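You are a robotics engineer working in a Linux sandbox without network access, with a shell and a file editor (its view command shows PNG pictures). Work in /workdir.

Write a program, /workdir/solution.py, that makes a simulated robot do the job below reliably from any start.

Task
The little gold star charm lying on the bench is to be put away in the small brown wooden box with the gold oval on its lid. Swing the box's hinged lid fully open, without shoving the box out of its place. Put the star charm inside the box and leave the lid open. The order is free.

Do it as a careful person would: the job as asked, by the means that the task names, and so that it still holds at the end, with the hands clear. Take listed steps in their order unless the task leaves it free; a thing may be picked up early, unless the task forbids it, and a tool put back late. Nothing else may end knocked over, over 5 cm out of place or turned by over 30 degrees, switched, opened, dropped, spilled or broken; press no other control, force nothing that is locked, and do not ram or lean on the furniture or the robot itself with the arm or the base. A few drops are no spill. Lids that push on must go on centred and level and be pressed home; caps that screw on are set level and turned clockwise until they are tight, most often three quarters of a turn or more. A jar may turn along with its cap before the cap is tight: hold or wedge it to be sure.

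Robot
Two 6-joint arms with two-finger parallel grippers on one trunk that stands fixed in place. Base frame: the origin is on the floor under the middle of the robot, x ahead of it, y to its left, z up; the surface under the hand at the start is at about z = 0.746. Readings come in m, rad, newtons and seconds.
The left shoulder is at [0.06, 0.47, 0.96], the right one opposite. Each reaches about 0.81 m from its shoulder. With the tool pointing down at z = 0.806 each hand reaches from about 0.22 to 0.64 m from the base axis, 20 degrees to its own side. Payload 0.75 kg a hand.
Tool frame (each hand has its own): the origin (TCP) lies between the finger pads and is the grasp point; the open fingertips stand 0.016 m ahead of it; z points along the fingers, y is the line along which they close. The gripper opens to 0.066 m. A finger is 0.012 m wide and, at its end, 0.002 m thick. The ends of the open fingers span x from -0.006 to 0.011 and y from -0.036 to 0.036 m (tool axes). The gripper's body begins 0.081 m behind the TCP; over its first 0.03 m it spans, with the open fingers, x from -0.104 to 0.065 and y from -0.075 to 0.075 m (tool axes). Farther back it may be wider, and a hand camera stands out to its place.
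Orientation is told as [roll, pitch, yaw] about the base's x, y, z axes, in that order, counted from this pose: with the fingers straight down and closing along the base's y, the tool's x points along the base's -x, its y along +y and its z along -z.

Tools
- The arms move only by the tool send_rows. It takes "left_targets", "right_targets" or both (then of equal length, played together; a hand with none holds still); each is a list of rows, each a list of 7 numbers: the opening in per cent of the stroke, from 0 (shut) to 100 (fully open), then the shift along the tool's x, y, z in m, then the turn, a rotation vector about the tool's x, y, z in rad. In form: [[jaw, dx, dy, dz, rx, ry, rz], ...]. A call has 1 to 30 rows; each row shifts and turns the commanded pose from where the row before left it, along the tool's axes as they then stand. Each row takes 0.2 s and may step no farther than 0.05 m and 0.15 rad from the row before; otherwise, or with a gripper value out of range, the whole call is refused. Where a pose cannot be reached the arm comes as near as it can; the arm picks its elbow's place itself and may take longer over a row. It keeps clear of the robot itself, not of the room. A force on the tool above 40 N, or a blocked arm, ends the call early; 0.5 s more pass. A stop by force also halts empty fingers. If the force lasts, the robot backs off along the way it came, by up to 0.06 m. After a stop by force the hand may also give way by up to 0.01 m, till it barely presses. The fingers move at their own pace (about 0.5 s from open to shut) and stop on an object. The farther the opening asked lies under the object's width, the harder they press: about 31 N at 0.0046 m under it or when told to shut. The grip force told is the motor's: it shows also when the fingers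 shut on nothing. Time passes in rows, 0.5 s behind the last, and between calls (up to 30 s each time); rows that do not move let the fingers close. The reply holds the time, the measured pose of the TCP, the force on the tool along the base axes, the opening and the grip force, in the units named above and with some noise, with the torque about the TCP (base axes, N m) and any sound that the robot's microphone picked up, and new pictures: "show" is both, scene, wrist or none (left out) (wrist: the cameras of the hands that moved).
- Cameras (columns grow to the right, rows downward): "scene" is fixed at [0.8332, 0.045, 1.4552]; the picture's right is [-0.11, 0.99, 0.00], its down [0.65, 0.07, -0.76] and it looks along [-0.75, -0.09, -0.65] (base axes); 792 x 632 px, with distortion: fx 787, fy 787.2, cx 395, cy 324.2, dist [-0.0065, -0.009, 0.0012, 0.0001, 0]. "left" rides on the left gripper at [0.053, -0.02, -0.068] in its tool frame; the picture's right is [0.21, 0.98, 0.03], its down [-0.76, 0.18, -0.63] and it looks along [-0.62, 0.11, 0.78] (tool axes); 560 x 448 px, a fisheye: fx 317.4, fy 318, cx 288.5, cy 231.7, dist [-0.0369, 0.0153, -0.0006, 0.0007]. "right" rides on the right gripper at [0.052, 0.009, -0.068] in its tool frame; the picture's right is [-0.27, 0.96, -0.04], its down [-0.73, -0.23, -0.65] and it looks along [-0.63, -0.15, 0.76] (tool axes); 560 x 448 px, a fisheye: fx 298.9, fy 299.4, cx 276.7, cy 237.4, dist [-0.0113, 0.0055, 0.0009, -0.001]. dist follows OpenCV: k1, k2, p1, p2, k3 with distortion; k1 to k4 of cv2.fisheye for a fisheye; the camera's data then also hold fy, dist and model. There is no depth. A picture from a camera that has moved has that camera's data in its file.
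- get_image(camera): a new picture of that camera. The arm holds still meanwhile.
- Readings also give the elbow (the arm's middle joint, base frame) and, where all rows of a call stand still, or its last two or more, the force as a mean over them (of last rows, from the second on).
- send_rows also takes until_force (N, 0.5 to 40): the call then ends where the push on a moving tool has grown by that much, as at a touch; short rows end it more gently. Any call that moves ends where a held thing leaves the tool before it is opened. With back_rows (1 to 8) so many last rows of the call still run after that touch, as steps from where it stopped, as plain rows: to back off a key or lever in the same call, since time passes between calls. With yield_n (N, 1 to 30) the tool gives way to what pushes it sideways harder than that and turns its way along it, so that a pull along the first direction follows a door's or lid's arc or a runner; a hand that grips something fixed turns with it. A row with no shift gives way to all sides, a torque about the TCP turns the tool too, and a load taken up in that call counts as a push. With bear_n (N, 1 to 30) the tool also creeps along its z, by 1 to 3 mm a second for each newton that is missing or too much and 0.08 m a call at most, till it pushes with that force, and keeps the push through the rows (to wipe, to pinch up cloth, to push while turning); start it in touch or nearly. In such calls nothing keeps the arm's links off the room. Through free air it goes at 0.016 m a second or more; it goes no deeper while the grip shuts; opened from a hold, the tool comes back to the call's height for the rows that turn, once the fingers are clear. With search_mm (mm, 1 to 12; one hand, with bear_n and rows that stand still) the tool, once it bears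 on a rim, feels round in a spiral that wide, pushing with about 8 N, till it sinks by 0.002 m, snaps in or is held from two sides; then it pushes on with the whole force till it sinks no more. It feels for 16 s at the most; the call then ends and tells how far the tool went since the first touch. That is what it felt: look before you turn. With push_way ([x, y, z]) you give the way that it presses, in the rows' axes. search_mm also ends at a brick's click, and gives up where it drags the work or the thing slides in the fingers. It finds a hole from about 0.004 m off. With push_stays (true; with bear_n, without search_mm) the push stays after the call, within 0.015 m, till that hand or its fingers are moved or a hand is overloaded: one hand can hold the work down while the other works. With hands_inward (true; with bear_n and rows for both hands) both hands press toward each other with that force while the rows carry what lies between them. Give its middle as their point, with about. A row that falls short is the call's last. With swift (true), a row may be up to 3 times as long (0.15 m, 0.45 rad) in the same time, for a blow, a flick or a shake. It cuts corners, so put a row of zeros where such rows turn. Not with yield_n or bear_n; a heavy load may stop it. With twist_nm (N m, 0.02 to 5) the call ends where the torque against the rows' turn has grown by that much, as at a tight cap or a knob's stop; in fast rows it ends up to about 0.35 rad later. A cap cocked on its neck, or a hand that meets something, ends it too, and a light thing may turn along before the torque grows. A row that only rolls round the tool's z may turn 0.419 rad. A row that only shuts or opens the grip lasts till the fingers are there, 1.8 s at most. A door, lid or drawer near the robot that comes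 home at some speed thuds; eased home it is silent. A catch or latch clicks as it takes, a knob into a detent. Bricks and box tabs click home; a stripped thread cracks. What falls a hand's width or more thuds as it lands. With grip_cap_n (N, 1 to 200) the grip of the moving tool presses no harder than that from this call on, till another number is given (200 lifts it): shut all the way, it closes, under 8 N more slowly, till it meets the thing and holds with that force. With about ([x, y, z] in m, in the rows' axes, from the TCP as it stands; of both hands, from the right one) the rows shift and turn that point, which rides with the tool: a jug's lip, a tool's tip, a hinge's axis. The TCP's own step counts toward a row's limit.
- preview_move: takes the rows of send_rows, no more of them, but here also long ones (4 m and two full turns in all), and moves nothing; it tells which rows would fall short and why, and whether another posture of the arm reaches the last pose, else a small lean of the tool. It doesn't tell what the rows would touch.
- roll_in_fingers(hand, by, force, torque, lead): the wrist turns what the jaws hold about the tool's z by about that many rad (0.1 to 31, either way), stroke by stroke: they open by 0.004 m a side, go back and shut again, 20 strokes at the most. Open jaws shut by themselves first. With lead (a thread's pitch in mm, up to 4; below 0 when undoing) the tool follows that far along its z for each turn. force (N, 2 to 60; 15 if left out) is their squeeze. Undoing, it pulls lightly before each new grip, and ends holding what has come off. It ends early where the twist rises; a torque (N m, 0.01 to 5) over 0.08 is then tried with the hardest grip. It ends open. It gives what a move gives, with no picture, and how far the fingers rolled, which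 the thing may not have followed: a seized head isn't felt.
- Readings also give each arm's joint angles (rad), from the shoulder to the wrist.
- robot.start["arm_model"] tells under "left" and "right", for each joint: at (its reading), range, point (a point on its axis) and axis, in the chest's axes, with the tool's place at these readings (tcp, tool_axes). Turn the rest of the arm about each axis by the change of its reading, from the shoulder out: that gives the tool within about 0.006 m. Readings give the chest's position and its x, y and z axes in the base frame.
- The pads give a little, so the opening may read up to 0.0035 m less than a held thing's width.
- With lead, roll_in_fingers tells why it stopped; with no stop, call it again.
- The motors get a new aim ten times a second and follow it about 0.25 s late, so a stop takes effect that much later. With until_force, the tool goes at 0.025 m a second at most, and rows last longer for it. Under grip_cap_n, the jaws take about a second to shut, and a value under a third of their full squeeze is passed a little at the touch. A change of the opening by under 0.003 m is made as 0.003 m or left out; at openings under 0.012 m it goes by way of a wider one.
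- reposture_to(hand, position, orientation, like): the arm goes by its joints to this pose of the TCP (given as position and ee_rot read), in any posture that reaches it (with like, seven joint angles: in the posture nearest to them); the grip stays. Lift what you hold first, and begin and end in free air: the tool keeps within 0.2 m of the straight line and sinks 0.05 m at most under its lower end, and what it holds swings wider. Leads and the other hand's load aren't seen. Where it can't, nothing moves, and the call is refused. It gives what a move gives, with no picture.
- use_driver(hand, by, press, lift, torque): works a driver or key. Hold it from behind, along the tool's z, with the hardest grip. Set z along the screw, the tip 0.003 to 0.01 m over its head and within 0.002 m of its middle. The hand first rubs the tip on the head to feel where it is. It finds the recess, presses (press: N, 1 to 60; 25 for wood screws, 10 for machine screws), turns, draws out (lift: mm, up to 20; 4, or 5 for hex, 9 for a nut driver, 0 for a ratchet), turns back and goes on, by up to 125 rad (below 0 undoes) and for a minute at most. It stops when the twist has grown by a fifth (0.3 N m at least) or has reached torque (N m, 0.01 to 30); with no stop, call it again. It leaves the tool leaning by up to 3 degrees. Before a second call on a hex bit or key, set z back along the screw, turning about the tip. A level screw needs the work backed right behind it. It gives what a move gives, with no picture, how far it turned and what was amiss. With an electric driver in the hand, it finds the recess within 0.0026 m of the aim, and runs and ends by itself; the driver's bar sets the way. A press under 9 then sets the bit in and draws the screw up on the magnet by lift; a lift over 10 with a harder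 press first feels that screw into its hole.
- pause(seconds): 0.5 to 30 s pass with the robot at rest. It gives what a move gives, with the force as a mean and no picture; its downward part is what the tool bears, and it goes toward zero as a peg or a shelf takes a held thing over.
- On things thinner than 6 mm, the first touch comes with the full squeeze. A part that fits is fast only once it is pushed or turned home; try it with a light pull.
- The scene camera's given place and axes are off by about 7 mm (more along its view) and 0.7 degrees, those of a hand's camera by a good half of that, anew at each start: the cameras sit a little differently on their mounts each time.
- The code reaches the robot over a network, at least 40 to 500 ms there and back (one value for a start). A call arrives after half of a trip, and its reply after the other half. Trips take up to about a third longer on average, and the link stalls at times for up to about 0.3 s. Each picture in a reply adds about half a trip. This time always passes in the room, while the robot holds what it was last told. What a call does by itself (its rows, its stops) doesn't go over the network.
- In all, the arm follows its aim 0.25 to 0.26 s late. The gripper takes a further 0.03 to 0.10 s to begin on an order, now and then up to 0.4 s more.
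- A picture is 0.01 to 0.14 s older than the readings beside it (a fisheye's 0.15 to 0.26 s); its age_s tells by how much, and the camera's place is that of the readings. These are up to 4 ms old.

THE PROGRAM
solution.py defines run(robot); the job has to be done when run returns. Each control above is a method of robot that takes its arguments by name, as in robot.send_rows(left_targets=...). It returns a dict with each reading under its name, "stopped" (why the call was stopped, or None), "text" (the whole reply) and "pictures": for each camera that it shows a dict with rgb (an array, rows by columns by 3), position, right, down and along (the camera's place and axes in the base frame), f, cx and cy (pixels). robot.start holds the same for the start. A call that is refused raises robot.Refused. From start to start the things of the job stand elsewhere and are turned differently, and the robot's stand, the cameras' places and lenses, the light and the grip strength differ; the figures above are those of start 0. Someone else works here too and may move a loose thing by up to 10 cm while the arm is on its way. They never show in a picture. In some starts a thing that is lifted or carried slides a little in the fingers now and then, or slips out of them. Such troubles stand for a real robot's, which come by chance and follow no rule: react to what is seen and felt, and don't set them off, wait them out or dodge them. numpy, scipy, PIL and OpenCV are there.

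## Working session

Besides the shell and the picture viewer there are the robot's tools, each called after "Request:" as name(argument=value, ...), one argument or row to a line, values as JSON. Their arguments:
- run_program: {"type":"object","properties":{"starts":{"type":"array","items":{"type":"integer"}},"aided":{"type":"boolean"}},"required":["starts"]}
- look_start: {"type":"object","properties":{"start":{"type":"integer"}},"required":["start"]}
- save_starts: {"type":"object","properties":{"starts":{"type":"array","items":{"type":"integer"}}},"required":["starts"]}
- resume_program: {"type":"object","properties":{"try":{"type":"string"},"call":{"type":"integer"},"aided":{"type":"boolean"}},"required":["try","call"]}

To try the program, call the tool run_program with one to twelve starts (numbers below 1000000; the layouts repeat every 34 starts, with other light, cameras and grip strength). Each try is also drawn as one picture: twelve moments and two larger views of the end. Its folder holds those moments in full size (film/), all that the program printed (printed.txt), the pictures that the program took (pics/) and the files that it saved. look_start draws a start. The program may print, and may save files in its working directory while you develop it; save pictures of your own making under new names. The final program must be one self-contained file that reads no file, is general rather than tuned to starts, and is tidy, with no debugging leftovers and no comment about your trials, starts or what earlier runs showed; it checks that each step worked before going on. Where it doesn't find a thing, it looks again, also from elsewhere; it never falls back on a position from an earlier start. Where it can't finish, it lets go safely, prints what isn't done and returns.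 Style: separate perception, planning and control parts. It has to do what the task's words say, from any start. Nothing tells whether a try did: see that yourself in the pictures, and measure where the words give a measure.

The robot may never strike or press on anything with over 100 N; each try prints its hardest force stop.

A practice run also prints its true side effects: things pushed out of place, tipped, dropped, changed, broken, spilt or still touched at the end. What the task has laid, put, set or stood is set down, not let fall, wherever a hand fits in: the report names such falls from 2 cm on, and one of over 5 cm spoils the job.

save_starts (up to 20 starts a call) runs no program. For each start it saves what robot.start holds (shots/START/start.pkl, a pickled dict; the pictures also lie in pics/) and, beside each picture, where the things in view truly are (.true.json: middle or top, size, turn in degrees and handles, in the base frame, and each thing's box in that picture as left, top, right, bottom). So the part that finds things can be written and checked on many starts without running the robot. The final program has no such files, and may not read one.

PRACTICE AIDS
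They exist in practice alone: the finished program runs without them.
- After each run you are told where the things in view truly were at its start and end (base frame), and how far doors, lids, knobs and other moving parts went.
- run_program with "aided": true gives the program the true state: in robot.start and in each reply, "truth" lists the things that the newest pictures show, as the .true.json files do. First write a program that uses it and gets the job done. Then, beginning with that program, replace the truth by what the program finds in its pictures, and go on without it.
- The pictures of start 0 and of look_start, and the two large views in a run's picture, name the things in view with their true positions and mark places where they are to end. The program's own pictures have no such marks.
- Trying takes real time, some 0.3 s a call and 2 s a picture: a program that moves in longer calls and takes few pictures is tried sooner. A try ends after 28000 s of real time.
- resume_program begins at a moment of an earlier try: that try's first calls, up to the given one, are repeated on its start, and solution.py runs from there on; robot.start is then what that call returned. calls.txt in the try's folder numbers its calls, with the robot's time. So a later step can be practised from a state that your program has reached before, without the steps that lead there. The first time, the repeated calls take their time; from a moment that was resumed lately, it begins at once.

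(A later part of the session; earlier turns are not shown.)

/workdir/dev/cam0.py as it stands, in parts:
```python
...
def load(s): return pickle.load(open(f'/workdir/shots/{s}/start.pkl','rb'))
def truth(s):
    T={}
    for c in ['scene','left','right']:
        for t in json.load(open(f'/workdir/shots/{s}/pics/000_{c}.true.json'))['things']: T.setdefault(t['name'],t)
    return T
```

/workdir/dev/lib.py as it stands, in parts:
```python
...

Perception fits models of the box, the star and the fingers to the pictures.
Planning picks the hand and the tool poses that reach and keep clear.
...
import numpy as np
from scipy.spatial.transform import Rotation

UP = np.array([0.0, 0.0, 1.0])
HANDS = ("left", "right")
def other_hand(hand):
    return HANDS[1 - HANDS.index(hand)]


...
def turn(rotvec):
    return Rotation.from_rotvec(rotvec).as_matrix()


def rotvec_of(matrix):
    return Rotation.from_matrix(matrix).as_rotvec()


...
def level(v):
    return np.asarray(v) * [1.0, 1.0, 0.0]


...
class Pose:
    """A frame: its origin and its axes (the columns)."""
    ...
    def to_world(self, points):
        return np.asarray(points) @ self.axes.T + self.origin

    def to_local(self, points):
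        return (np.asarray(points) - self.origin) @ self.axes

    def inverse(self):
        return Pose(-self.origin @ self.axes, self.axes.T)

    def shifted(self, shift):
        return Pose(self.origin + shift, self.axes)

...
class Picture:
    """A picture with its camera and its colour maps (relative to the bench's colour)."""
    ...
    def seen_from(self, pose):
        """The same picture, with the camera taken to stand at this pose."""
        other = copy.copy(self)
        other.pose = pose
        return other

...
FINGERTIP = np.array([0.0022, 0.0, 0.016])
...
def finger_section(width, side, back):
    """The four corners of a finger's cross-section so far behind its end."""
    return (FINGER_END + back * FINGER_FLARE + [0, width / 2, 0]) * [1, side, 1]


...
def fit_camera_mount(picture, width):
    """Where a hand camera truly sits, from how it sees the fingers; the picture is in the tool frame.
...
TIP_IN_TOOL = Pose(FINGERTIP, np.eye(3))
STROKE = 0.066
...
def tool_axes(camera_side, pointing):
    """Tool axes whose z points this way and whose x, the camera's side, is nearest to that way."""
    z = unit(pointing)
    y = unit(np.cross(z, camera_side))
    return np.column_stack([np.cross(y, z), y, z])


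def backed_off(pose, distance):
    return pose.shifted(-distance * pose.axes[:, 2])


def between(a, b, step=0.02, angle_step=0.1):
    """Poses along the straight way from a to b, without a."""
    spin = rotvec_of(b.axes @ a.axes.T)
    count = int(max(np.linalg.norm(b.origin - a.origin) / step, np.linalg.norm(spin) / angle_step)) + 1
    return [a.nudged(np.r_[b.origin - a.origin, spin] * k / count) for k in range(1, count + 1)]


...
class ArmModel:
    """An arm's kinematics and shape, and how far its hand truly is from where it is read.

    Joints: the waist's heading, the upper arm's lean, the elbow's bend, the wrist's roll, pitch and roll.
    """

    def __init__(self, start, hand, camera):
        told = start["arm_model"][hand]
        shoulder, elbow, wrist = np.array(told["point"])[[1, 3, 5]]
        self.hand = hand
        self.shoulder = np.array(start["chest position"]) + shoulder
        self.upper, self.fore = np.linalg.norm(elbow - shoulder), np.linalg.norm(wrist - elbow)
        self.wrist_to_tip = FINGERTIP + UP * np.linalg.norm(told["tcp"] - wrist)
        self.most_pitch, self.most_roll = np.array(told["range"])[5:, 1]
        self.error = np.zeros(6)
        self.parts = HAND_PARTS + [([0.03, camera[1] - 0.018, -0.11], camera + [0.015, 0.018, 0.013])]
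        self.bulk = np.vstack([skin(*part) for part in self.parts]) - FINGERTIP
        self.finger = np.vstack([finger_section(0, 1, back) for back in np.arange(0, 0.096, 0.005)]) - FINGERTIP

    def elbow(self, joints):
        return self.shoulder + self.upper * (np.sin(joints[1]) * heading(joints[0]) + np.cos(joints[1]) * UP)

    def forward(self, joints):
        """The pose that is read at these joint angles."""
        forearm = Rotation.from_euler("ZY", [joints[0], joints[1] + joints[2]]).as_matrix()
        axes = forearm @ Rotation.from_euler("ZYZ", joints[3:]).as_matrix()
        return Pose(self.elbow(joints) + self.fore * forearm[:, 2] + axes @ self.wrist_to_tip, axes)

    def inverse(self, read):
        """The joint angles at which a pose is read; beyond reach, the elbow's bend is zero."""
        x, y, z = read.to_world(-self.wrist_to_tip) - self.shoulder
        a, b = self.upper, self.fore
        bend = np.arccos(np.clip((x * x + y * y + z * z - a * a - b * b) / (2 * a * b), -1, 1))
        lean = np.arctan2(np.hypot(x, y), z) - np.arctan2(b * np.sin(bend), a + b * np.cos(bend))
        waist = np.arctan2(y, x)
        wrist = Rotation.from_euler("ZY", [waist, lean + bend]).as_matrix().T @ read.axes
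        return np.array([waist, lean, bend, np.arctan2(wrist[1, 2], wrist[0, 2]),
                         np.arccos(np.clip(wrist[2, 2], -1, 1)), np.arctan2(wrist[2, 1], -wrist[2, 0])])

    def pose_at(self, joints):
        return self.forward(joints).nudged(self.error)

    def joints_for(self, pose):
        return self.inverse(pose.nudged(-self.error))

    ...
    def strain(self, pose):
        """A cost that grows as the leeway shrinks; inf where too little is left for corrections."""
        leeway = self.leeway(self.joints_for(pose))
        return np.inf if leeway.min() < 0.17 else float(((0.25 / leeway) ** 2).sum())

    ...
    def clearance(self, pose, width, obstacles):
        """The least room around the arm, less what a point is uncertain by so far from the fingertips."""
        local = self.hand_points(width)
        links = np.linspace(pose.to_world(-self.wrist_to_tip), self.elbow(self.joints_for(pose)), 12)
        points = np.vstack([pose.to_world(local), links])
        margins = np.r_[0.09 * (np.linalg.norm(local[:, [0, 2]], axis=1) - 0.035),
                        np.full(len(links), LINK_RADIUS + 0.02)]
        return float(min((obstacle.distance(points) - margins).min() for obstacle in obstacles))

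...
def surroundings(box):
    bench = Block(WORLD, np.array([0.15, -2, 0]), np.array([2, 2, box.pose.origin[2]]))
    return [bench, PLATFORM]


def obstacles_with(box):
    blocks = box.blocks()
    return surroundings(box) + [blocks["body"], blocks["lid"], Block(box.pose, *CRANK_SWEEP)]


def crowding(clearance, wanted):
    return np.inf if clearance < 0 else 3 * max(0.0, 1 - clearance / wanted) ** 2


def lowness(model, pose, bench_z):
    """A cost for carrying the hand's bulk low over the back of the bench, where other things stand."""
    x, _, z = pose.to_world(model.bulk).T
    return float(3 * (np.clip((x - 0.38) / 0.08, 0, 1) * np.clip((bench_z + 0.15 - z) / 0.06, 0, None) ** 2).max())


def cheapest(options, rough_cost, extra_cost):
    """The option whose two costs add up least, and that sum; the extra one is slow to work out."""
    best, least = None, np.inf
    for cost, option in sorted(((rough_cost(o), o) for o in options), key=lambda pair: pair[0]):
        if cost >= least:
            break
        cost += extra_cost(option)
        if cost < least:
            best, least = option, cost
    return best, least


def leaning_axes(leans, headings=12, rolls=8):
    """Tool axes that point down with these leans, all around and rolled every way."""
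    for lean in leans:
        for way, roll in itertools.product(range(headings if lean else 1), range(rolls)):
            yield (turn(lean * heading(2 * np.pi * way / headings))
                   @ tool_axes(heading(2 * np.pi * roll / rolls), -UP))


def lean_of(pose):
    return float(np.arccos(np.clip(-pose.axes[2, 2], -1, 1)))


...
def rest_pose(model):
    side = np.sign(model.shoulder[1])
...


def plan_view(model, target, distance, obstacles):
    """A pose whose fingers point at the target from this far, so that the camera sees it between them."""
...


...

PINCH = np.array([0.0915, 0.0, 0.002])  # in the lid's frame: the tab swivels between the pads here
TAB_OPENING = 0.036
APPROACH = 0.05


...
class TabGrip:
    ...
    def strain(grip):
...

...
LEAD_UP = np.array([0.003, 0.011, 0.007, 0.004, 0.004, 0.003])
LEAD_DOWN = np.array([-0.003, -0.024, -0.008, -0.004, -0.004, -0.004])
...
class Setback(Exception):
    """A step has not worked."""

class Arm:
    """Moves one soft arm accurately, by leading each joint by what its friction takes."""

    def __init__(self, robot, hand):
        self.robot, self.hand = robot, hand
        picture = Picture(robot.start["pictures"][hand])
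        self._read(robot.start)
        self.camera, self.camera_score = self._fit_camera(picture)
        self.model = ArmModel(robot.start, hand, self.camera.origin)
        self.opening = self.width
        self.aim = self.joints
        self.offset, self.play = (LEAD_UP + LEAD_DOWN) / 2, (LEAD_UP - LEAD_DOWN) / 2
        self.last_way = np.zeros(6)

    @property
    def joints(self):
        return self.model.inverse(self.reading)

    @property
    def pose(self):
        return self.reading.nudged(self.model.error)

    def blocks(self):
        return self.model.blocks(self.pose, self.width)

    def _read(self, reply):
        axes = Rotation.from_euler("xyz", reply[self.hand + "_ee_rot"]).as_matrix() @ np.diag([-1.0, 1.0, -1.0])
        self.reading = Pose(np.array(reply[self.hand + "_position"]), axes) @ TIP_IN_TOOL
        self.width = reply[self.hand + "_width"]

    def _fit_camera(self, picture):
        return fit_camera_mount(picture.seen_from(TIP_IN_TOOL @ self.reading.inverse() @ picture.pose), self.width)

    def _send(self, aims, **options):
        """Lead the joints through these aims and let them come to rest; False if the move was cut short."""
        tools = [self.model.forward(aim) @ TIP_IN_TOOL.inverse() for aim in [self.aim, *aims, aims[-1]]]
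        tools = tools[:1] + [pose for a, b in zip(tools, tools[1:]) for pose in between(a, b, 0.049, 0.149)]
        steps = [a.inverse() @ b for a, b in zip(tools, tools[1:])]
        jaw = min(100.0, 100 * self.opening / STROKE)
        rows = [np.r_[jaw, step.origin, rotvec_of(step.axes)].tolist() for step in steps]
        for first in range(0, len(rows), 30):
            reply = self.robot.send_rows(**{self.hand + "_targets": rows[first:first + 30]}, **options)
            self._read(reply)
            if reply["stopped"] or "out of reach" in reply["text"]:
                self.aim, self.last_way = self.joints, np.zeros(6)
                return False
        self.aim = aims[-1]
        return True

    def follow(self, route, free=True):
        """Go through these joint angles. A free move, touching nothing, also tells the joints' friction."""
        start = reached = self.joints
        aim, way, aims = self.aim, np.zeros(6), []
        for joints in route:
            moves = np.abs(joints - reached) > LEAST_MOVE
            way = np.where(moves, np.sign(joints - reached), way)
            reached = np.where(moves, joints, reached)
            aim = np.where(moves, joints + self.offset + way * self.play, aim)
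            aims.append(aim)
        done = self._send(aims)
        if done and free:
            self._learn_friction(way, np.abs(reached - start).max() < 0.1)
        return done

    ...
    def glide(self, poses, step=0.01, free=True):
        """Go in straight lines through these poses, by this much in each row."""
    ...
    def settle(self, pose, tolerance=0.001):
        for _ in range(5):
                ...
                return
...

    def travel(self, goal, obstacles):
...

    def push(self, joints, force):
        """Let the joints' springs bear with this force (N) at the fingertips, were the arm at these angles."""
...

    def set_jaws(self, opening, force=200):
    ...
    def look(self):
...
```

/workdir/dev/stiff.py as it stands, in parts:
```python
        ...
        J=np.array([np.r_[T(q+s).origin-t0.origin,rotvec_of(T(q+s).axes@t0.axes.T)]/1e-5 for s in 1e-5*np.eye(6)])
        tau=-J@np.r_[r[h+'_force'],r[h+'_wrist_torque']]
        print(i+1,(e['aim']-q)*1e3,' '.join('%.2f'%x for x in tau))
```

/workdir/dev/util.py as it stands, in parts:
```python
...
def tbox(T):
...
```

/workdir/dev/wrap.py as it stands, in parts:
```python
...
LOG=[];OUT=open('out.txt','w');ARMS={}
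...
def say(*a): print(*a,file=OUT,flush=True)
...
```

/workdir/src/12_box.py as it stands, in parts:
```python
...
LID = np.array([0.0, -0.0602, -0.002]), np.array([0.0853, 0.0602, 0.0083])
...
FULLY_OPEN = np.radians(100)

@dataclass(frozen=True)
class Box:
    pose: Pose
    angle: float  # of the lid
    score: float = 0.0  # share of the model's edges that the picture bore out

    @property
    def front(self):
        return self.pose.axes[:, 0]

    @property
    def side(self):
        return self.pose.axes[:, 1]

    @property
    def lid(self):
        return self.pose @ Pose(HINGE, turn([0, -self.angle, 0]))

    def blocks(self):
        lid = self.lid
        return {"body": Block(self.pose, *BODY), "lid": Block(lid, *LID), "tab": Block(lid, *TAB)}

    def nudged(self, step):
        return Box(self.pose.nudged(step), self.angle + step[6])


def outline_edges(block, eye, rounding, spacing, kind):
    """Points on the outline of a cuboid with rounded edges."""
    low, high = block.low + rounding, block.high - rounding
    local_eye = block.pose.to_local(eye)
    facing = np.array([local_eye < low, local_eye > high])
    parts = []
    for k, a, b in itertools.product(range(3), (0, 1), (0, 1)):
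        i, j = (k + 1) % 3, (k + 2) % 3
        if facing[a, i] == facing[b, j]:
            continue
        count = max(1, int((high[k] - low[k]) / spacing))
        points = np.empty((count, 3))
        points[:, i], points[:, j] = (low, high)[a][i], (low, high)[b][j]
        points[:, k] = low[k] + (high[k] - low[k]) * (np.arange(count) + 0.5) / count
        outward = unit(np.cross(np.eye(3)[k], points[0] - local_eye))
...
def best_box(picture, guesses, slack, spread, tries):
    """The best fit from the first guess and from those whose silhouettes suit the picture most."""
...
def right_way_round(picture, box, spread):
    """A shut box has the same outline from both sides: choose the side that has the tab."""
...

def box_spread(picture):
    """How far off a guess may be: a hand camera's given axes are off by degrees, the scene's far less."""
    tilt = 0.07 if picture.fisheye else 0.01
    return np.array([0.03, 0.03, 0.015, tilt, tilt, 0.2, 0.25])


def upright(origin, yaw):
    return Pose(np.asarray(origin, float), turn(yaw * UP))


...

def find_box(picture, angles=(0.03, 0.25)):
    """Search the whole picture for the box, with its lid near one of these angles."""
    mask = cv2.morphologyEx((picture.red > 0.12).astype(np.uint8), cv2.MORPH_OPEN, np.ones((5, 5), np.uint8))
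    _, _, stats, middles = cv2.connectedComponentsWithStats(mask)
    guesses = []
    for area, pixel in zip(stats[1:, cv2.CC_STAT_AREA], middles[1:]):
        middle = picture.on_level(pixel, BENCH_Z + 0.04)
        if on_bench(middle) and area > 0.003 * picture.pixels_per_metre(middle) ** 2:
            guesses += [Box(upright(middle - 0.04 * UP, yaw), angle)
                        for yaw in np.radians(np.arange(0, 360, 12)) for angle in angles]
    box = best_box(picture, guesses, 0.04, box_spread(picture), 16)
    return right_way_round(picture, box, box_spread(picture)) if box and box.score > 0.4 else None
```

```bash
cd /workdir && python3 - <<'E'
s=open('src/20_kin.py').read()
s=s.replace('''"""An arm's kinematics and shape, and how far its hand truly is from where it is read.''','''"""An arm's kinematics and shape, and how far each joint truly stands from where it is read.''')
s=s.replace("self.error = np.zeros(6)","self.zeros = np.zeros(6)")
s=s.replace('''        """The pose that is read at these joint angles."""
''','')
s=s.replace('''    def inverse(self, read):
        """The joint angles at which a pose is read; beyond reach, the elbow's bend is zero."""
        x, y, z = read.to_world''','''    def inverse(self, pose):
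        """Beyond reach, the elbow's bend comes out as zero."""
        x, y, z = pose.to_world''').replace(".T @ read.axes",".T @ pose.axes")
s=s.replace('''        return self.forward(joints).nudged(self.error)''','''        """The true pose at these readings of the joints."""
        return self.forward(joints + self.zeros)''').replace("return self.inverse(pose.nudged(-self.error))","return self.inverse(pose) - self.zeros")
s=s.replace("self.elbow(self.joints_for(pose))","self.elbow(self.inverse(pose))")
open('src/20_kin.py','w').write(s)

s=open('src/12_box.py').read()
a=s.index("def box_spread(picture):");b=s.index("def upright(")
s=s[:a]+'''def box_spread(tilt, lid=0.25):
    """How far off a guess may be, given the doubt (rad) about the camera's tilt and the lid's angle."""
    return np.array([0.03, 0.03, 0.015, tilt, tilt, 0.2, lid])


'''+s[b:]
s=s.replace("def find_box(picture, angles=(0.03, 0.25)):","def find_box(picture, spread, angles):").replace("box_spread(picture)","spread")
s=s.replace('''    def blocks(self):
        lid = self.lid''','''    @property
    def yaw(self):
        return np.arctan2(self.front[1], self.front[0])

    def blocks(self):
        lid = self.lid''')
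open('src/12_box.py','w').write(s)

s=open('src/21_plan.py').read()
a=s.index("@dataclass(frozen=True)\nclass TabGrip")
s=s[:a]+'''@dataclass(frozen=True)
class Stroke:
    """A pinch on the tab's two sides, with which the hand turns along with the lid for a stretch."""
    hand: str
    camera_side: int  # 1: the camera is on the box's front side
    slant: float      # the hand's lean along the hinge ...
    lean: float       # ... and toward the box's front, as it takes the tab
    begin: float      # the lid's angles
    end: float

    def pose(self, box, angle, lead=0.0):
        """The hand's pose at this angle of the lid, turned ahead of it by the lead."""
        axes = turn([0, self.begin - angle - lead, 0]) @ turn([self.slant, 0, 0]) @ turn([0, self.lean, 0])
        axes = box.pose.axes @ axes @ tool_axes([self.camera_side, 0, 0], -UP)
        return Pose(replace(box, angle=angle).lid.to_world(PINCH) + axes @ [0.001 * self.camera_side, 0, 0.003], axes)

    def awkwardness(self):
        """Slanted jaws hold worse, and fingers square to the lid may graze its front edge."""
        return 25 * self.slant ** 2 + 12 * max(0.0, 0.5 - self.lean - self.begin) ** 2 + 0.5 * (self.camera_side < 0)


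def strokes(hands, begin, ends):
    leans = [lean for lean in np.arange(-0.3, 1.06, 0.125) if 0.15 < lean + begin < 2.2]
    for hand, side, slant, lean, end in itertools.product(hands, (1, -1), (0, -0.15, 0.15, -0.3, 0.3), leans, ends):
        yield Stroke(hand, side, slant, lean, begin, end)


def plan_stroke(models, box, poses):
    """The next stroke toward the lid's stop: a long one, by a hand that has little to turn from its pose."""
    way = FULLY_OPEN + 0.01 - box.angle

    def stages(stroke):
        on_arc = [stroke.pose(box, angle) for angle in np.linspace(stroke.begin, stroke.end, 4)]
        return on_arc + [backed_off(on_arc[0], APPROACH), backed_off(on_arc[-1], APPROACH)]

    def effort(stroke):
        to_turn = np.linalg.norm(rotvec_of(poses[stroke.hand].axes.T @ stroke.pose(box, box.angle).axes))
        return (max(models[stroke.hand].strain(pose) + lean_of(pose) ** 2 for pose in stages(stroke))
                + stroke.awkwardness() + 0.7 * way / (stroke.end - stroke.begin) + 0.1 * to_turn)

    def tightness(stroke):
        return max(cramping(models[stroke.hand], pose, TAB_OPENING, box) for pose in stages(stroke))

    return cheapest(strokes(models, box.angle, box.angle + way / np.array([1, 2, 3, 5])), effort, tightness)[0]


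@dataclass(frozen=True)
class Hold:
    """Shut fingertips set on the lid just in front of the hinge, where pressing holds the box but not the lid."""
    hand: str
    along: float
    axes: np.ndarray

    def pose(self, box):
        corners = (np.vstack([finger_section(0, side, 0) for side in (-1, 1)]) - FINGERTIP) @ self.axes.T
        lowest = np.average(corners, axis=0, weights=np.exp(-corners[:, 2] / 0.0005))
        return Pose(box.lid.to_world([0.008, self.along, LID[1][2]]) - lowest, self.axes)


def plan_unlatch(models, box):
    """A short stroke for one hand and a hold for the other, clear of each other; None if there are none."""
    def cost_of(hand, poses, width):
        cost = max(models[hand].strain(pose) for pose in poses + [backed_off(poses[0], APPROACH)])
        return cost if np.isinf(cost) else cost + cramping(models[hand], poses[0], width, box)

    pairs = []
    for lifter, holder in (HANDS, HANDS[::-1]):
        lifts, holds = [], []
        for stroke in strokes([lifter], 0.0, [UNLATCHED]):
            poses = [stroke.pose(box, 0.0), stroke.pose(box, UNLATCHED, UNLATCH_LEAD)]
            cost = cost_of(lifter, poses, TAB_OPENING) + stroke.awkwardness()
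            lifts.append((cost, stroke, models[lifter].blocks(poses[1], TAB_OPENING)))
        for along, axes in itertools.product((-0.02, 0, 0.02), leaning_axes((0, 0.2, 0.4, 0.6, 0.8, 1.0))):
            hold = Hold(holder, along, axes)
            pose = hold.pose(box)
            holds.append((cost_of(holder, [pose], 0) + 2 * lean_of(pose) ** 2 + 20 * abs(along), hold, pose))
        pairs += itertools.product(*([o for o in options if np.isfinite(o[0])] for options in (lifts, holds)))

    def closeness(pair):
        (_, _, blocks), (_, hold, pose) = pair
        return crowding(models[hold.hand].clearance(pose, 0, blocks), 0.025)

    pair, _ = cheapest(pairs, lambda pair: pair[0][0] + pair[1][0], closeness)
    return pair and (pair[0][1], pair[1][1])


'''
s=s.replace('''APPROACH = 0.05
''','''APPROACH = 0.04
UNLATCHED = np.radians(7)
UNLATCH_LEAD = 0.04
''').replace("  # in the lid's frame: the tab swivels between the pads here","  # in the lid's frame")
a=s.index("def lowness(");b=s.index("def cheapest(")
s=s[:a]+'''def cramping(model, pose, width, box):
    """A cost for coming near the bench or the platform, or low over the bench's back, where other things stand."""
    x, _, z = (pose.to_world(model.bulk) - box.pose.origin[2] * UP).T
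    lowness = np.clip((x - 0.38) / 0.08, 0, 1) * np.clip((0.15 - z) / 0.06, 0, None) ** 2
    return 3 * lowness.max() + crowding(model.clearance(pose, width, surroundings(box)), 0.02)


'''+s[b:]
open('src/21_plan.py','w').write(s)

s=open('src/30_arm.py').read()
a=s.index("class Arm:");b=s.index("    def follow(")
s=s[:a]+'''class Arm:
    """Moves one soft arm accurately, by leading each joint by what its friction takes."""

    def __init__(self, robot, hand, arms):
        self.robot, self.hand, self.arms = robot, hand, arms
        self.width = self.opening = robot.start[hand + "_width"]
        picture = Picture(robot.start["pictures"][hand])
        picture = picture.seen_from(self._tool(robot.start).inverse() @ picture.pose)
        self.camera, _ = fit_camera_mount(picture, self.width)
        self.model = ArmModel(robot.start, hand, self.camera.origin)
        self.aim = self.joints = self.model.inverse(self._tool(robot.start) @ TIP_IN_TOOL)
        self.offset, self.play = (LEAD_UP + LEAD_DOWN) / 2, (LEAD_UP - LEAD_DOWN) / 2
        self.last_way = np.zeros(6)

    @property
    def pose(self):
        return self.model.pose_at(self.joints)

    def blocks(self):
        return self.model.blocks(self.pose, self.width)

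    def _tool(self, reply):
        axes = Rotation.from_euler("xyz", reply[self.hand + "_ee_rot"]).as_matrix() @ np.diag([-1.0, 1.0, -1.0])
        return Pose(np.array(reply[self.hand + "_position"]), axes)

    def read(self, reply):
        """Take in a reply; False if the robot has given up this hand's aim."""
        self.joints = self.model.inverse(self._tool(reply) @ TIP_IN_TOOL)
        self.width = reply[self.hand + "_width"]
        kept = not reply["stopped"] and f"{self.hand} hand out of reach" not in reply["text"]
        if not kept:
            self.aim, self.last_way = self.joints, np.zeros(6)
        return kept

    def _send(self, aims, **options):
        """Lead the joints through these aims and let them come to rest; False if the move was cut short."""
        tools = [self.model.forward(aim) @ TIP_IN_TOOL.inverse() for aim in [self.aim, *aims, aims[-1]]]
        tools = tools[:1] + [pose for a, b in zip(tools, tools[1:]) for pose in between(a, b, 0.049, 0.149)]
        steps = [a.inverse() @ b for a, b in zip(tools, tools[1:])]
        jaw = min(100.0, 100 * self.opening / STROKE)
        rows = [np.r_[jaw, step.origin, rotvec_of(step.axes)].tolist() for step in steps]
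        for first in range(0, len(rows), 30):
            reply = self.robot.send_rows(**{self.hand + "_targets": rows[first:first + 30]}, **options)
            kept = {hand: arm.read(reply) for hand, arm in self.arms.items()}
            if not kept[self.hand]:
                return False
        self.aim = aims[-1]
        return True

'''+s[b:]
open('src/30_arm.py','w').write(s)
E
cat > src/14_track.py <<'E'
# ---- keeping track

ZERO_SPREAD = [0.025, 0.015, 0.015, 0.07, 0.04, 0.04]  # how far each joint may stand from its reading


class BoxTracker:
    """A Kalman filter over the box's place and the joints' true zeros, fed by the hand cameras."""

    def __init__(self, models, box):
        self.models = models
        self.box = replace(box, pose=upright(box.pose.origin, box.yaw))
        self.covariance = np.diag(np.r_[ZERO_SPREAD, ZERO_SPREAD, 0.012, 0.012, 0.01, 0.015] ** 2)
        self.calibrated = set()

    def update(self, hand, joints, seen):
        model, first = self.models[hand], 6 * HANDS.index(hand)
        middle = Pose(seen.pose.to_local(seen.lid.to_world(LID[1] * [0.5, 0, 1])), np.eye(3))
        in_hand = model.pose_at(joints).inverse() @ seen.pose @ middle
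        place, drift = self.box.pose, [0.002, 0.002, 0.0005, 0.015]
        allowed = 1.0 if hand in self.calibrated else 4.0
        if (np.linalg.norm(level(seen.pose.origin - place.origin)) > 0.012 * allowed
                or seen.front @ self.box.front < np.cos(0.08 * allowed)):
            place, drift = upright(level(seen.pose.origin) + place.origin * UP, seen.yaw), [0.1, 0.1, 0.0005, 0.5]
        self.covariance += np.diag(np.r_[np.full(12, 0.0015), drift] ** 2)
        whitening = np.linalg.inv(np.linalg.cholesky(self.covariance))

        def place_after(step):
            return place.nudged(np.r_[step[12:15], 0, 0, step[15]])

        def misses(step):
            by_hand, by_box = model.pose_at(joints + step[first:first + 6]) @ in_hand, place_after(step) @ middle
            return np.r_[whitening @ step, (by_hand.origin - by_box.origin) / 0.0004,
                         rotvec_of(by_hand.axes @ by_box.axes.T) / 0.01]

        fit = least_squares(misses, np.zeros(16), method="lm")
        self.covariance = np.linalg.inv(fit.jac.T @ fit.jac)
        model.zeros = model.zeros + fit.x[first:first + 6]
        self.box = replace(seen, pose=place_after(fit.x))
        self.calibrated.add(hand)


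E
sed -i 's/^from scipy.spatial.transform import Rotation/from scipy.optimize import least_squares\nfrom scipy.spatial.transform import Rotation/' src/00_head.py
cat > dev/e8.py <<'E'
class Job:
    def __init__(s,robot):
        s.robot=robot;s.arms={}
        for h in HANDS: s.arms[h]=Arm(robot,h,s.arms)
        s.models={h:a.model for h,a in s.arms.items()}
        s.tracker=BoxTracker(s.models,find_box(Picture(robot.start['pictures']['scene']),box_spread(0.01),(0.03,0.25)))
    @property
    def box(s): return s.tracker.box
    def obst(s,a): return obstacles_with(s.box)+s.arms[other_hand(a.hand)].blocks()
    def sight(s,a,lid=0.02,flip=False,use=True):
        box=s.box;p=a.look();sp=box_spread(0.012 if a.hand in s.tracker.calibrated and use else 0.07,lid)
        b=best_box(p,[box.nudged(np.array([0,0,dz,0,0,y,0])) for y in (0,-.08,.08) for dz in (0,-.012,.012)],0.05,sp,4)
        if flip: b=right_way_round(p,b,sp)
        say('   sight',len(LOG),a.hand,round(b.score,2),(b.pose.origin-box.pose.origin)*1e3,np.degrees(rotvec_of(b.pose.axes@box.pose.axes.T)),'lid',np.degrees(b.angle).round(1))
        if use: s.tracker.update(a.hand,a.joints,b);say('      zeros',a.model.zeros*1e3,'box',s.box.pose.origin*1e3,np.degrees(s.box.yaw).round(1))
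        return b
    def take(s,L,st,force):
        L.opening=TAB_OPENING;g=lambda:st.pose(s.box,s.box.angle)
        L.travel(backed_off(g(),APPROACH),s.obst(L));s.sight(L)
        L.settle(backed_off(g(),0.016),0.002);s.sight(L);L.settle(backed_off(g(),0.012));L.glide([g()],0.004,False)
        L.set_jaws(0,force)
        if L.width<0.012: raise Setback('missed')
def run(robot):
    J=Job(robot);A=J.arms
    for a in A.values(): a.travel(rest_pose(a.model),J.obst(a))
    for a in A.values():
        a.travel(plan_view(a.model,J.box.pose.to_world([0,0,0.07]),0.11,J.obst(a)),J.obst(a));J.sight(a,0.04,True)
        a.travel(rest_pose(a.model),J.obst(a))
    if J.box.angle<0.07:
        J.tracker.box=replace(J.box,angle=0)
        st,hold=plan_unlatch(J.models,J.box);say(st,hold.along)
        L,H=A[st.hand],A[hold.hand]
        H.opening=0;H.travel(backed_off(hold.pose(J.box),APPROACH).shifted(0.01*UP),J.obst(H));J.sight(H,0.005)
        H.settle(hold.pose(J.box).shifted(0.008*UP),0.002);J.sight(H,0.005);hp=hold.pose(J.box);H.settle(hp.shifted(0.004*UP))
        H.glide([hp.shifted(-0.003*UP)],0.002,False);hq=H.joints
        H.push(hq,-5*UP+0.5*J.box.front)
        J.take(L,st,200);box=J.box
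        H.push(hq,-20*UP+1*box.front)
        h0=H.pose.origin;l0=L.pose;off=L.joints-L.model.joints_for(st.pose(box,0))
        for k in (0,.15,.3,.45,.6,.8,1):
            if not L.push(L.model.joints_for(st.pose(box,k*UNLATCHED,k*UNLATCH_LEAD))+off,7*box.front+3*k*UP): break
            say('      k',k,'L',(L.pose.origin-l0.origin)@box.pose.axes*1e3,np.degrees(rotvec_of(L.pose.axes@l0.axes.T)@box.side).round(1),np.array(LOG[-1]['r'][L.hand+'_force'])@box.pose.axes,(np.array(LOG[-1]['r'][L.hand+'_wrist_torque'])@box.side).round(2),'H',(H.pose.origin-h0)@box.pose.axes*1e3,np.array(LOG[-1]['r'][H.hand+'_force'])@box.pose.axes)
        L.push(L.joints,2*UP);H.push(H.joints,0*UP);H.glide([H.pose.shifted(0.012*UP),backed_off(H.pose.shifted(0.012*UP),0.03)],0.005)
        L.set_jaws(TAB_OPENING);L.glide([backed_off(L.pose,0.03)])
        H.travel(rest_pose(H.model),J.obst(H))
        J.tracker.box=replace(J.box,angle=UNLATCHED);J.sight(L,0.1)
        if J.box.angle<0.05: return
    for i in range(4):
        if J.box.angle>np.radians(97): break
        st=plan_stroke(J.models,J.box,{h:a.pose for h,a in A.items()});say(st);L=A[st.hand];O=A[other_hand(st.hand)]
        if np.linalg.norm(O.pose.origin-rest_pose(O.model).origin)>0.05: O.travel(rest_pose(O.model),J.obst(O))
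        J.take(L,st,8);box=J.box;off=st.pose(box,box.angle).inverse()@L.pose
        for part in np.array_split(np.arange(st.end,box.angle,-0.05)[::-1],3):
            if len(part): L.glide([st.pose(box,a)@off for a in part])
        L.set_jaws(TAB_OPENING);L.glide([backed_off(L.pose,APPROACH)])
        J.tracker.box=replace(J.box,angle=st.end);J.sight(L,0.1)
    for a in A.values(): a.travel(rest_pose(a.model),J.obst(a))
    robot.get_image(camera='scene')
E
bash dev/build.sh; cat dev/lib.py dev/e8.py dev/wrap.py > solution.py; cat > dev/p1.py <<'E'
from util import *
f=lambda g: g and '%s%+d s%.2f l%.2f->%d'%(g.hand[0],g.camera_side,g.slant,g.lean,np.degrees(g.end))
for s in range(20):
    st=load(s);box=tbox(truth(s));M={h:ArmModel(st,h,np.array([.052,0,-.068])) for h in HANDS}
    t=time.time();b=replace(box,angle=max(box.angle,0.1));P={h:rest_pose(M[h]) for h in HANDS};o=[]
    while b.angle<1.7:
        g=plan_stroke(M,b,P);o.append(f(g))
        if not g: break
        P[g.hand]=g.pose(b,g.end);b=replace(b,angle=g.end)
    t1=time.time();box=replace(box,angle=0);u=plan_unlatch(M,box);t2=time.time()
    ex=''
    if u:
        m=M[u[1].hand];p=u[1].pose(box);ex=(u[1].along,round(np.degrees(lean_of(p))),m.joints_for(p)[2].round(2),round(m.clearance(p,0,M[u[0].hand].blocks(u[0].pose(box,UNLATCHED,UNLATCH_LEAD),.036)),3))
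    print(s,round(np.degrees(box.yaw)),*o,'|',u and f(u[0]),*ex,round(t1-t,1),round(t2-t1,1))
E
python3 dev/p1.py
```

```text
0 -8 l+1 s0.00 l0.33->53 l+1 s0.00 l0.33->100 | l-1 s0.00 l0.45->7 0 34 0.77 0.019 1.1 3.3
1 8 l-1 s-0.15 l0.33->53 l+1 s0.00 l0.08->100 | l-1 s-0.15 l0.33->7 0 34 1.27 0.015 1.2 2.8
2 -128 l+1 s0.15 l0.20->53 l+1 s0.15 l0.20->100 | r+1 s-0.15 l0.45->7 -0.02 34 1.54 0.02 1.2 6.2
3 89 l+1 s0.00 l0.33->53 l+1 s0.00 l0.57->100 | l+1 s0.00 l0.82->7 0 23 0.74 0.025 1.1 1.0
4 -8 r+1 s0.00 l0.20->56 r+1 s0.00 l0.20->100 | r-1 s0.15 l0.33->7 0.02 23 1.36 0.012 1.2 2.8
5 -120 l+1 s0.00 l0.70->100 | r+1 s0.00 l0.57->7 -0.02 34 1.9 0.015 0.6 3.5
6 -45 l-1 s0.00 l0.33->37 l-1 s0.00 l0.33->68 l-1 s0.00 l0.33->100 | l-1 s-0.30 l0.33->7 -0.02 34 0.53 0.001 1.9 1.6
7 -66 l-1 s0.00 l0.33->56 l-1 s0.00 l0.33->100 | r+1 s0.30 l0.82->7 0 11 1.76 0.018 1.2 1.0
8 -80 l+1 s0.00 l0.33->54 l+1 s0.00 l0.33->100 | r+1 s0.15 l0.95->7 0 11 1.73 0.022 1.2 0.9
9 166 l+1 s0.00 l0.45->53 l+1 s0.00 l0.70->100 | l-1 s0.00 l0.45->7 0.02 23 0.88 0.016 1.2 3.1
10 -157 l+1 s0.00 l0.45->53 l+1 s0.00 l0.57->100 | r+1 s-0.15 l0.70->7 -0.02 23 1.51 0.029 1.2 2.0
11 63 l+1 s0.00 l0.57->45 l+1 s0.00 l0.82->72 r-1 s0.00 l0.20->100 | l+1 s-0.15 l0.70->7 0 34 1.7 0.024 1.8 4.9
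12 106 l+1 s0.00 l0.45->55 l+1 s0.00 l0.33->77 l+1 s0.00 l0.33->100 | l-1 s0.00 l0.45->7 0 34 0.99 0.019 1.7 1.5
13 -38 r-1 s0.00 l0.33->53 r+1 s0.15 l0.45->100 | r-1 s0.00 l0.33->7 0 46 1.19 0.025 1.1 2.0
14 44 l-1 s-0.15 l0.33->37 l+1 s-0.15 l0.57->68 r-1 s0.00 l-0.17->84 r-1 s0.00 l-0.17->100 | l-1 s-0.15 l0.33->7 0 46 1.3 0.018 2.3 1.9
15 -83 r+1 s0.15 l0.33->37 r+1 s0.00 l0.70->68 l+1 s0.00 l-0.17->100 | r-1 s0.00 l0.33->7 -0.02 34 1.43 0.016 1.8 4.1
16 149 l+1 s0.00 l0.33->39 l+1 s0.00 l0.45->70 l+1 s0.00 l0.57->100 | l-1 s0.00 l0.45->7 0.02 34 0.87 0.015 1.8 2.5
17 -38 l-1 s0.00 l0.33->53 l-1 s0.00 l0.33->100 | r-1 s0.15 l0.33->7 0.02 34 2.01 0.023 1.1 4.7
18 1 l+1 s0.00 l0.20->54 l+1 s0.00 l0.20->100 | l-1 s-0.15 l0.33->7 0 34 1.24 0.02 1.1 3.3
19 104 l+1 s0.00 l0.33->53 l+1 s0.00 l0.20->76 l+1 s0.00 l0.33->100 | l-1 s0.15 l0.57->7 0 23 0.66 0.022 1.7 1.2
```

Request:
run_program(
  starts=[3,1,6],
  aided=true,
)

```text
start 3: the program ran to its end; ended at 6 s after 1 calls; force stops 0; side effects: none; picture: runs/010_start3/film.png
truly, at the start (base frame, m): music box lid middle [0.303, 0.152, 0.822], turned to -0.0 degrees (shut 0.0, open 100.0); star charm middle [0.348, -0.269, 0.757], turned 166.0 degrees; music box middle [0.303, 0.152, 0.785], turned 179.0 degrees; music box crank middle [0.287, 0.214, 0.784], turned to 0.5 degrees (shut 0.0, open 360.0); brush washer key middle [0.46, -0.222, 0.782], slid to -0.0 (shut 0.0, open 0.002); nail drill switch middle [0.454, 0.29, 0.784], slid to 0.0 (shut 0.0, open 0.008); nail drill middle [0.456, 0.287, 0.767], turned -52.0 degrees; nail polish cap middle [0.554, 0.239, 0.809], turned -56.0 degrees; brush washer mat middle [0.528, -0.227, 0.788], turned to -0.0 degrees (shut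 0.0, open 360.0); brush washer middle [0.514, -0.226, 0.793], turned -94.0 degrees; gel brush middle [0.579, 0.373, 0.834], turned -94.0 degrees; make-up brush middle [0.537, -0.097, 0.764], turned -4.0 degrees; make-up brush middle [0.54, -0.056, 0.764], turned 9.0 degrees; make-up brush middle [0.535, -0.127, 0.764], turned -4.0 degrees; bangle middle [0.545, 0.033, 0.763], turned -85.0 degrees; nail drill bit middle [0.511, 0.218, 0.765], turned to 0.0 degrees (shut 0.0, open 360.0)
truly, at the end (base frame, m): music box lid middle [0.303, 0.152, 0.822], turned to -0.0 degrees (shut 0.0, open 100.0); star charm middle [0.348, -0.269, 0.757], turned 166.0 degrees; music box middle [0.303, 0.152, 0.785], turned 179.0 degrees; gel brush middle [0.581, 0.399, 0.834], turned -94.0 degrees; gel brush middle [0.579, 0.373, 0.834], turned -94.0 degrees; nail drill switch middle [0.454, 0.29, 0.784], slid to 0.0 (shut 0.0, open 0.008); emery board middle [0.498, 0.472, 0.756], turned -91.0 degrees; loose nail tip middle [0.495, 0.383, 0.757], turned 44.0 degrees; nail drill middle [0.456, 0.287, 0.767], turned -52.0 degrees; gel brush pot middle [0.58, 0.386, 0.797], turned -94.0 degrees; emery board middle [0.533, 0.486, 0.756], turned 79.0 degrees; loose nail tip middle [0.526, 0.36, 0.757], turned -74.0 degrees; loose nail tip middle [0.551, 0.426, 0.757], turned -39.0 degrees; brush washer key middle [0.46, -0.222, 0.782], slid to -0.0 (shut 0.0, open 0.002); nail polish cap middle [0.6, 0.309, 0.809], turned -118.0 degrees; loose nail tip middle [0.564, 0.502, 0.757], turned 6.0 degrees
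truly, parts that move: music box lid turns from 0 (shut) to 100 (open) degrees: -0 at the start, -0 to -0 on the way, -0 at the end; music box crank turns from 0 (shut) to 360 (open) degrees: 0.5 at the start, 0.5 to 0.5 on the way, 0.5 at the end; brush washer key slides from 0 (shut) to 2 (open) mm: -0 at the start, -0 to -0 on the way, -0 at the end; nail drill switch slides from 0 (shut) to 8 (open) mm: 0 at the start, 0 to 0 on the way, 0 at the end; brush washer mat turns from 0 (shut) to 360 (open) degrees: -0 at the start, -0 to -0 on the way, -0 at the end; nail drill bit turns from 0 (shut) to 360 (open) degrees: 0 at the start, 0 to 0 on the way, 0 at the end
EXC

start 1: the program ran to its end; ended at 6 s after 1 calls; force stops 0; side effects: none; picture: runs/010_start1/film.png
truly, at the start (base frame, m): music box lid middle [0.329, 0.004, 0.822], turned to -0.0 degrees (shut 0.0, open 100.0); star charm middle [0.398, -0.161, 0.757], turned 63.0 degrees; music box middle [0.329, 0.004, 0.785], turned 98.0 degrees; music box crank middle [0.388, 0.03, 0.784], turned to 0.5 degrees (shut 0.0, open 360.0); nail drill bit middle [0.364, 0.264, 0.766], turned to 0.0 degrees (shut 0.0, open 360.0); ring middle [0.463, 0.177, 0.761], turned -68.0 degrees; bangle middle [0.5, 0.131, 0.763], turned -68.0 degrees; ring dish middle [0.494, 0.147, 0.76], turned -68.0 degrees; ring middle [0.497, 0.191, 0.762], turned -68.0 degrees; felt cleaning pad middle [0.505, 0.252, 0.768]; nail drill switch middle [0.384, 0.354, 0.784], slid to 0.0 (shut 0.0, open 0.008); make-up brush middle [0.51, 0.031, 0.764], turned 4.0 degrees; nail drill middle [0.383, 0.35, 0.767], turned -102.0 degrees; make-up brush middle [0.513, 0.002, 0.764], turned 4.0 degrees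; nail polish cap middle [0.523, 0.341, 0.809], turned -64.0 degrees; brush washer key middle [0.477, -0.147, 0.782], slid to -0.0 (shut 0.0, open 0.002)
truly, at the end (base frame, m): music box lid middle [0.329, 0.004, 0.822], turned to -0.0 degrees (shut 0.0, open 100.0); star charm middle [0.398, -0.161, 0.757], turned 63.0 degrees; music box middle [0.329, 0.004, 0.785], turned 98.0 degrees; gel brush middle [0.489, 0.473, 0.834], turned -86.0 degrees; gel brush middle [0.487, 0.499, 0.834], turned -86.0 degrees; nail drill switch middle [0.384, 0.354, 0.784], slid to 0.0 (shut 0.0, open 0.008); nail polish cap middle [0.518, 0.413, 0.809], turned -110.0 degrees; gel brush pot middle [0.488, 0.486, 0.797], turned -86.0 degrees; nail polish cap middle [0.521, 0.377, 0.809], turned -83.0 degrees; nail drill middle [0.383, 0.35, 0.767], turned -102.0 degrees; loose nail tip middle [0.403, 0.46, 0.757], turned 39.0 degrees; nail polish cap middle [0.523, 0.341, 0.809], turned -64.0 degrees; loose nail tip middle [0.438, 0.452, 0.757], turned -66.0 degrees; nail polish bottle middle [0.518, 0.413, 0.778], turned -110.0 degrees; loose nail tip middle [0.453, 0.522, 0.757], turned -31.0 degrees; emery board middle [0.394, 0.56, 0.756], turned -83.0 degrees
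truly, parts that move: music box lid turns from 0 (shut) to 100 (open) degrees: -0 at the start, -0 to -0 on the way, -0 at the end; music box crank turns from 0 (shut) to 360 (open) degrees: 0.5 at the start, 0.5 to 0.5 on the way, 0.5 at the end; nail drill bit turns from 0 (shut) to 360 (open) degrees: 0 at the start, 0 to 0 on the way, 0 at the end; nail drill switch slides from 0 (shut) to 8 (open) mm: 0 at the start, 0 to 0 on the way, 0 at the end; brush washer key slides from 0 (shut) to 2 (open) mm: -0 at the start, -0 to -0 on the way, -0 at the end
EXC

start 6: the program ran to its end; ended at 4 s after 1 calls; force stops 0; side effects: none; picture: runs/010_start6/film.png
truly, at the start (base frame, m): music box lid middle [0.317, 0.182, 0.815], turned to -0.0 degrees (shut 0.0, open 100.0); star charm middle [0.424, -0.153, 0.75], turned -70.0 degrees; music box middle [0.317, 0.182, 0.778], turned 45.0 degrees; gel brush middle [0.58, 0.464, 0.827], turned -90.0 degrees; nail drill switch middle [0.487, 0.31, 0.777], slid to 0.0 (shut 0.0, open 0.008); gel brush middle [0.58, 0.491, 0.827], turned -90.0 degrees; nail drill middle [0.486, 0.307, 0.76], turned -116.0 degrees; loose nail tip middle [0.435, 0.493, 0.75], turned 1.0 degrees; nail polish cap middle [0.606, 0.403, 0.802], turned -114.0 degrees; nail polish cap middle [0.606, 0.367, 0.802], turned -87.0 degrees; music box crank middle [0.373, 0.15, 0.777], turned to 0.5 degrees (shut 0.0, open 360.0); loose nail tip middle [0.503, 0.462, 0.75], turned -80.0 degrees; gel brush pot middle [0.58, 0.478, 0.79], turned -90.0 degrees; nail drill bit middle [0.447, 0.228, 0.759], turned to 0.0 degrees (shut 0.0, open 360.0); nail polish bottle middle [0.606, 0.403, 0.771], turned -114.0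 degrees; emery board middle [0.492, 0.557, 0.749], turned -87.0 degrees
truly, at the end (base frame, m): music box lid middle [0.317, 0.182, 0.815], turned to -0.0 degrees (shut 0.0, open 100.0); star charm middle [0.424, -0.153, 0.75], turned -70.0 degrees; music box middle [0.317, 0.182, 0.778], turned 45.0 degrees; gel brush middle [0.58, 0.464, 0.827], turned -90.0 degrees; gel brush middle [0.58, 0.491, 0.827], turned -90.0 degrees; loose nail tip middle [0.435, 0.493, 0.75], turned 1.0 degrees; nail drill switch middle [0.487, 0.31, 0.777], slid to 0.0 (shut 0.0, open 0.008); loose nail tip middle [0.503, 0.462, 0.75], turned -80.0 degrees; nail drill middle [0.486, 0.307, 0.76], turned -116.0 degrees; gel brush pot middle [0.58, 0.478, 0.79], turned -90.0 degrees; nail polish cap middle [0.606, 0.403, 0.802], turned -114.0 degrees; emery board middle [0.492, 0.557, 0.749], turned -87.0 degrees; music box crank middle [0.373, 0.15, 0.777], turned to 0.5 degrees (shut 0.0, open 360.0); nail polish cap middle [0.606, 0.367, 0.802], turned -87.0 degrees; loose nail tip middle [0.548, 0.515, 0.75], turned -35.0 degrees; emery board middle [0.525, 0.572, 0.749], turned -97.0 degrees
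truly, parts that move: music box lid turns from 0 (shut) to 100 (open) degrees: -0 at the start, -0 to -0 on the way, -0 at the end; nail drill switch slides from 0 (shut) to 8 (open) mm: 0 at the start, 0 to 0 on the way, 0 at the end; music box crank turns from 0 (shut) to 360 (open) degrees: 0.5 at the start, 0.5 to 0.5 on the way, 0.5 at the end; nail drill bit turns from 0 (shut) to 360 (open) degrees: 0 at the start, 0 to 0 on the way, 0 at the end
EXC
```

```bash
cd /workdir && cat > dev/show.sh <<'E'
#!/bin/bash
sed 's/ star.*//' $1/out.txt | grep -v -e settle -e zeros -e travel | sed -E 's/ at \[[^]]*\]//; s/ F \[[^]]*\]//; s/np.float64//g; s/([0-9]\.[0-9]{3})[0-9]+/\1/g; s/ +/ /g' | cut -c1-170
E
for s in 3 1 6; do echo == $s; bash dev/show.sh runs/010_start$s; done
```

```text
== 3
Traceback (most recent call last):
 File "solution.py", line 1097, in run
 try: real_run(Spy(robot))
 ~~~~~~~~^^^^^^^^^^^^
 File "solution.py", line 1021, in run
 if route is None or not self.follow(route):
 ~~~~~~~~~~~^^^^^^^
 File "solution.py", line 1090, in dfollow
 def dfollow(s,route,free=True): s.goal=route[-1];return _f(s,route,free)
 ~~^^^^^^^^^^^^^^
 File "solution.py", line 945, in follow
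 done = self._send(aims)
 File "solution.py", line 1088, in dsend
 say(len(LOG),s.hand[0],e['tag'],'at',s.pose.origin*1e3,'' if g is None else f'miss {(s.reading.origin-s.model.forward(g).origin)*1e3}','w',round(s.width*1e3,1),'F',np.ar
 ^^^^^^^^^
AttributeError: 'Arm' object has no attribute 'reading'

cpu 1.5
== 1
Traceback (most recent call last):
 File "solution.py", line 1097, in run
 try: real_run(Spy(robot))
 ~~~~~~~~^^^^^^^^^^^^
 File "solution.py", line 1021, in run
 if route is None or not self.follow(route):
 ~~~~~~~~~~~^^^^^^^
 File "solution.py", line 1090, in dfollow
 def dfollow(s,route,free=True): s.goal=route[-1];return _f(s,route,free)
 ~~^^^^^^^^^^^^^^
 File "solution.py", line 945, in follow
 done = self._send(aims)
 File "solution.py", line 1088, in dsend
 say(len(LOG),s.hand[0],e['tag'],'at',s.pose.origin*1e3,'' if g is None else f'miss {(s.reading.origin-s.model.forward(g).origin)*1e3}','w',round(s.width*1e3,1),'F',np.ar
 ^^^^^^^^^
AttributeError: 'Arm' object has no attribute 'reading'

cpu 1.6
== 6
Traceback (most recent call last):
 File "solution.py", line 1097, in run
 try: real_run(Spy(robot))
 ~~~~~~~~^^^^^^^^^^^^
 File "solution.py", line 1021, in run
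 if route is None or not self.follow(route):
 ~~~~~~~~~~~^^^^^^^
 File "solution.py", line 1090, in dfollow
 def dfollow(s,route,free=True): s.goal=route[-1];return _f(s,route,free)
 ~~^^^^^^^^^^^^^^
 File "solution.py", line 945, in follow
 done = self._send(aims)
 File "solution.py", line 1088, in dsend
 say(len(LOG),s.hand[0],e['tag'],'at',s.pose.origin*1e3,'' if g is None else f'miss {(s.reading.origin-s.model.forward(g).origin)*1e3}','w',round(s.width*1e3,1),'F',np.ar
 ^^^^^^^^^
AttributeError: 'Arm' object has no attribute 'reading'

cpu 1.5
```

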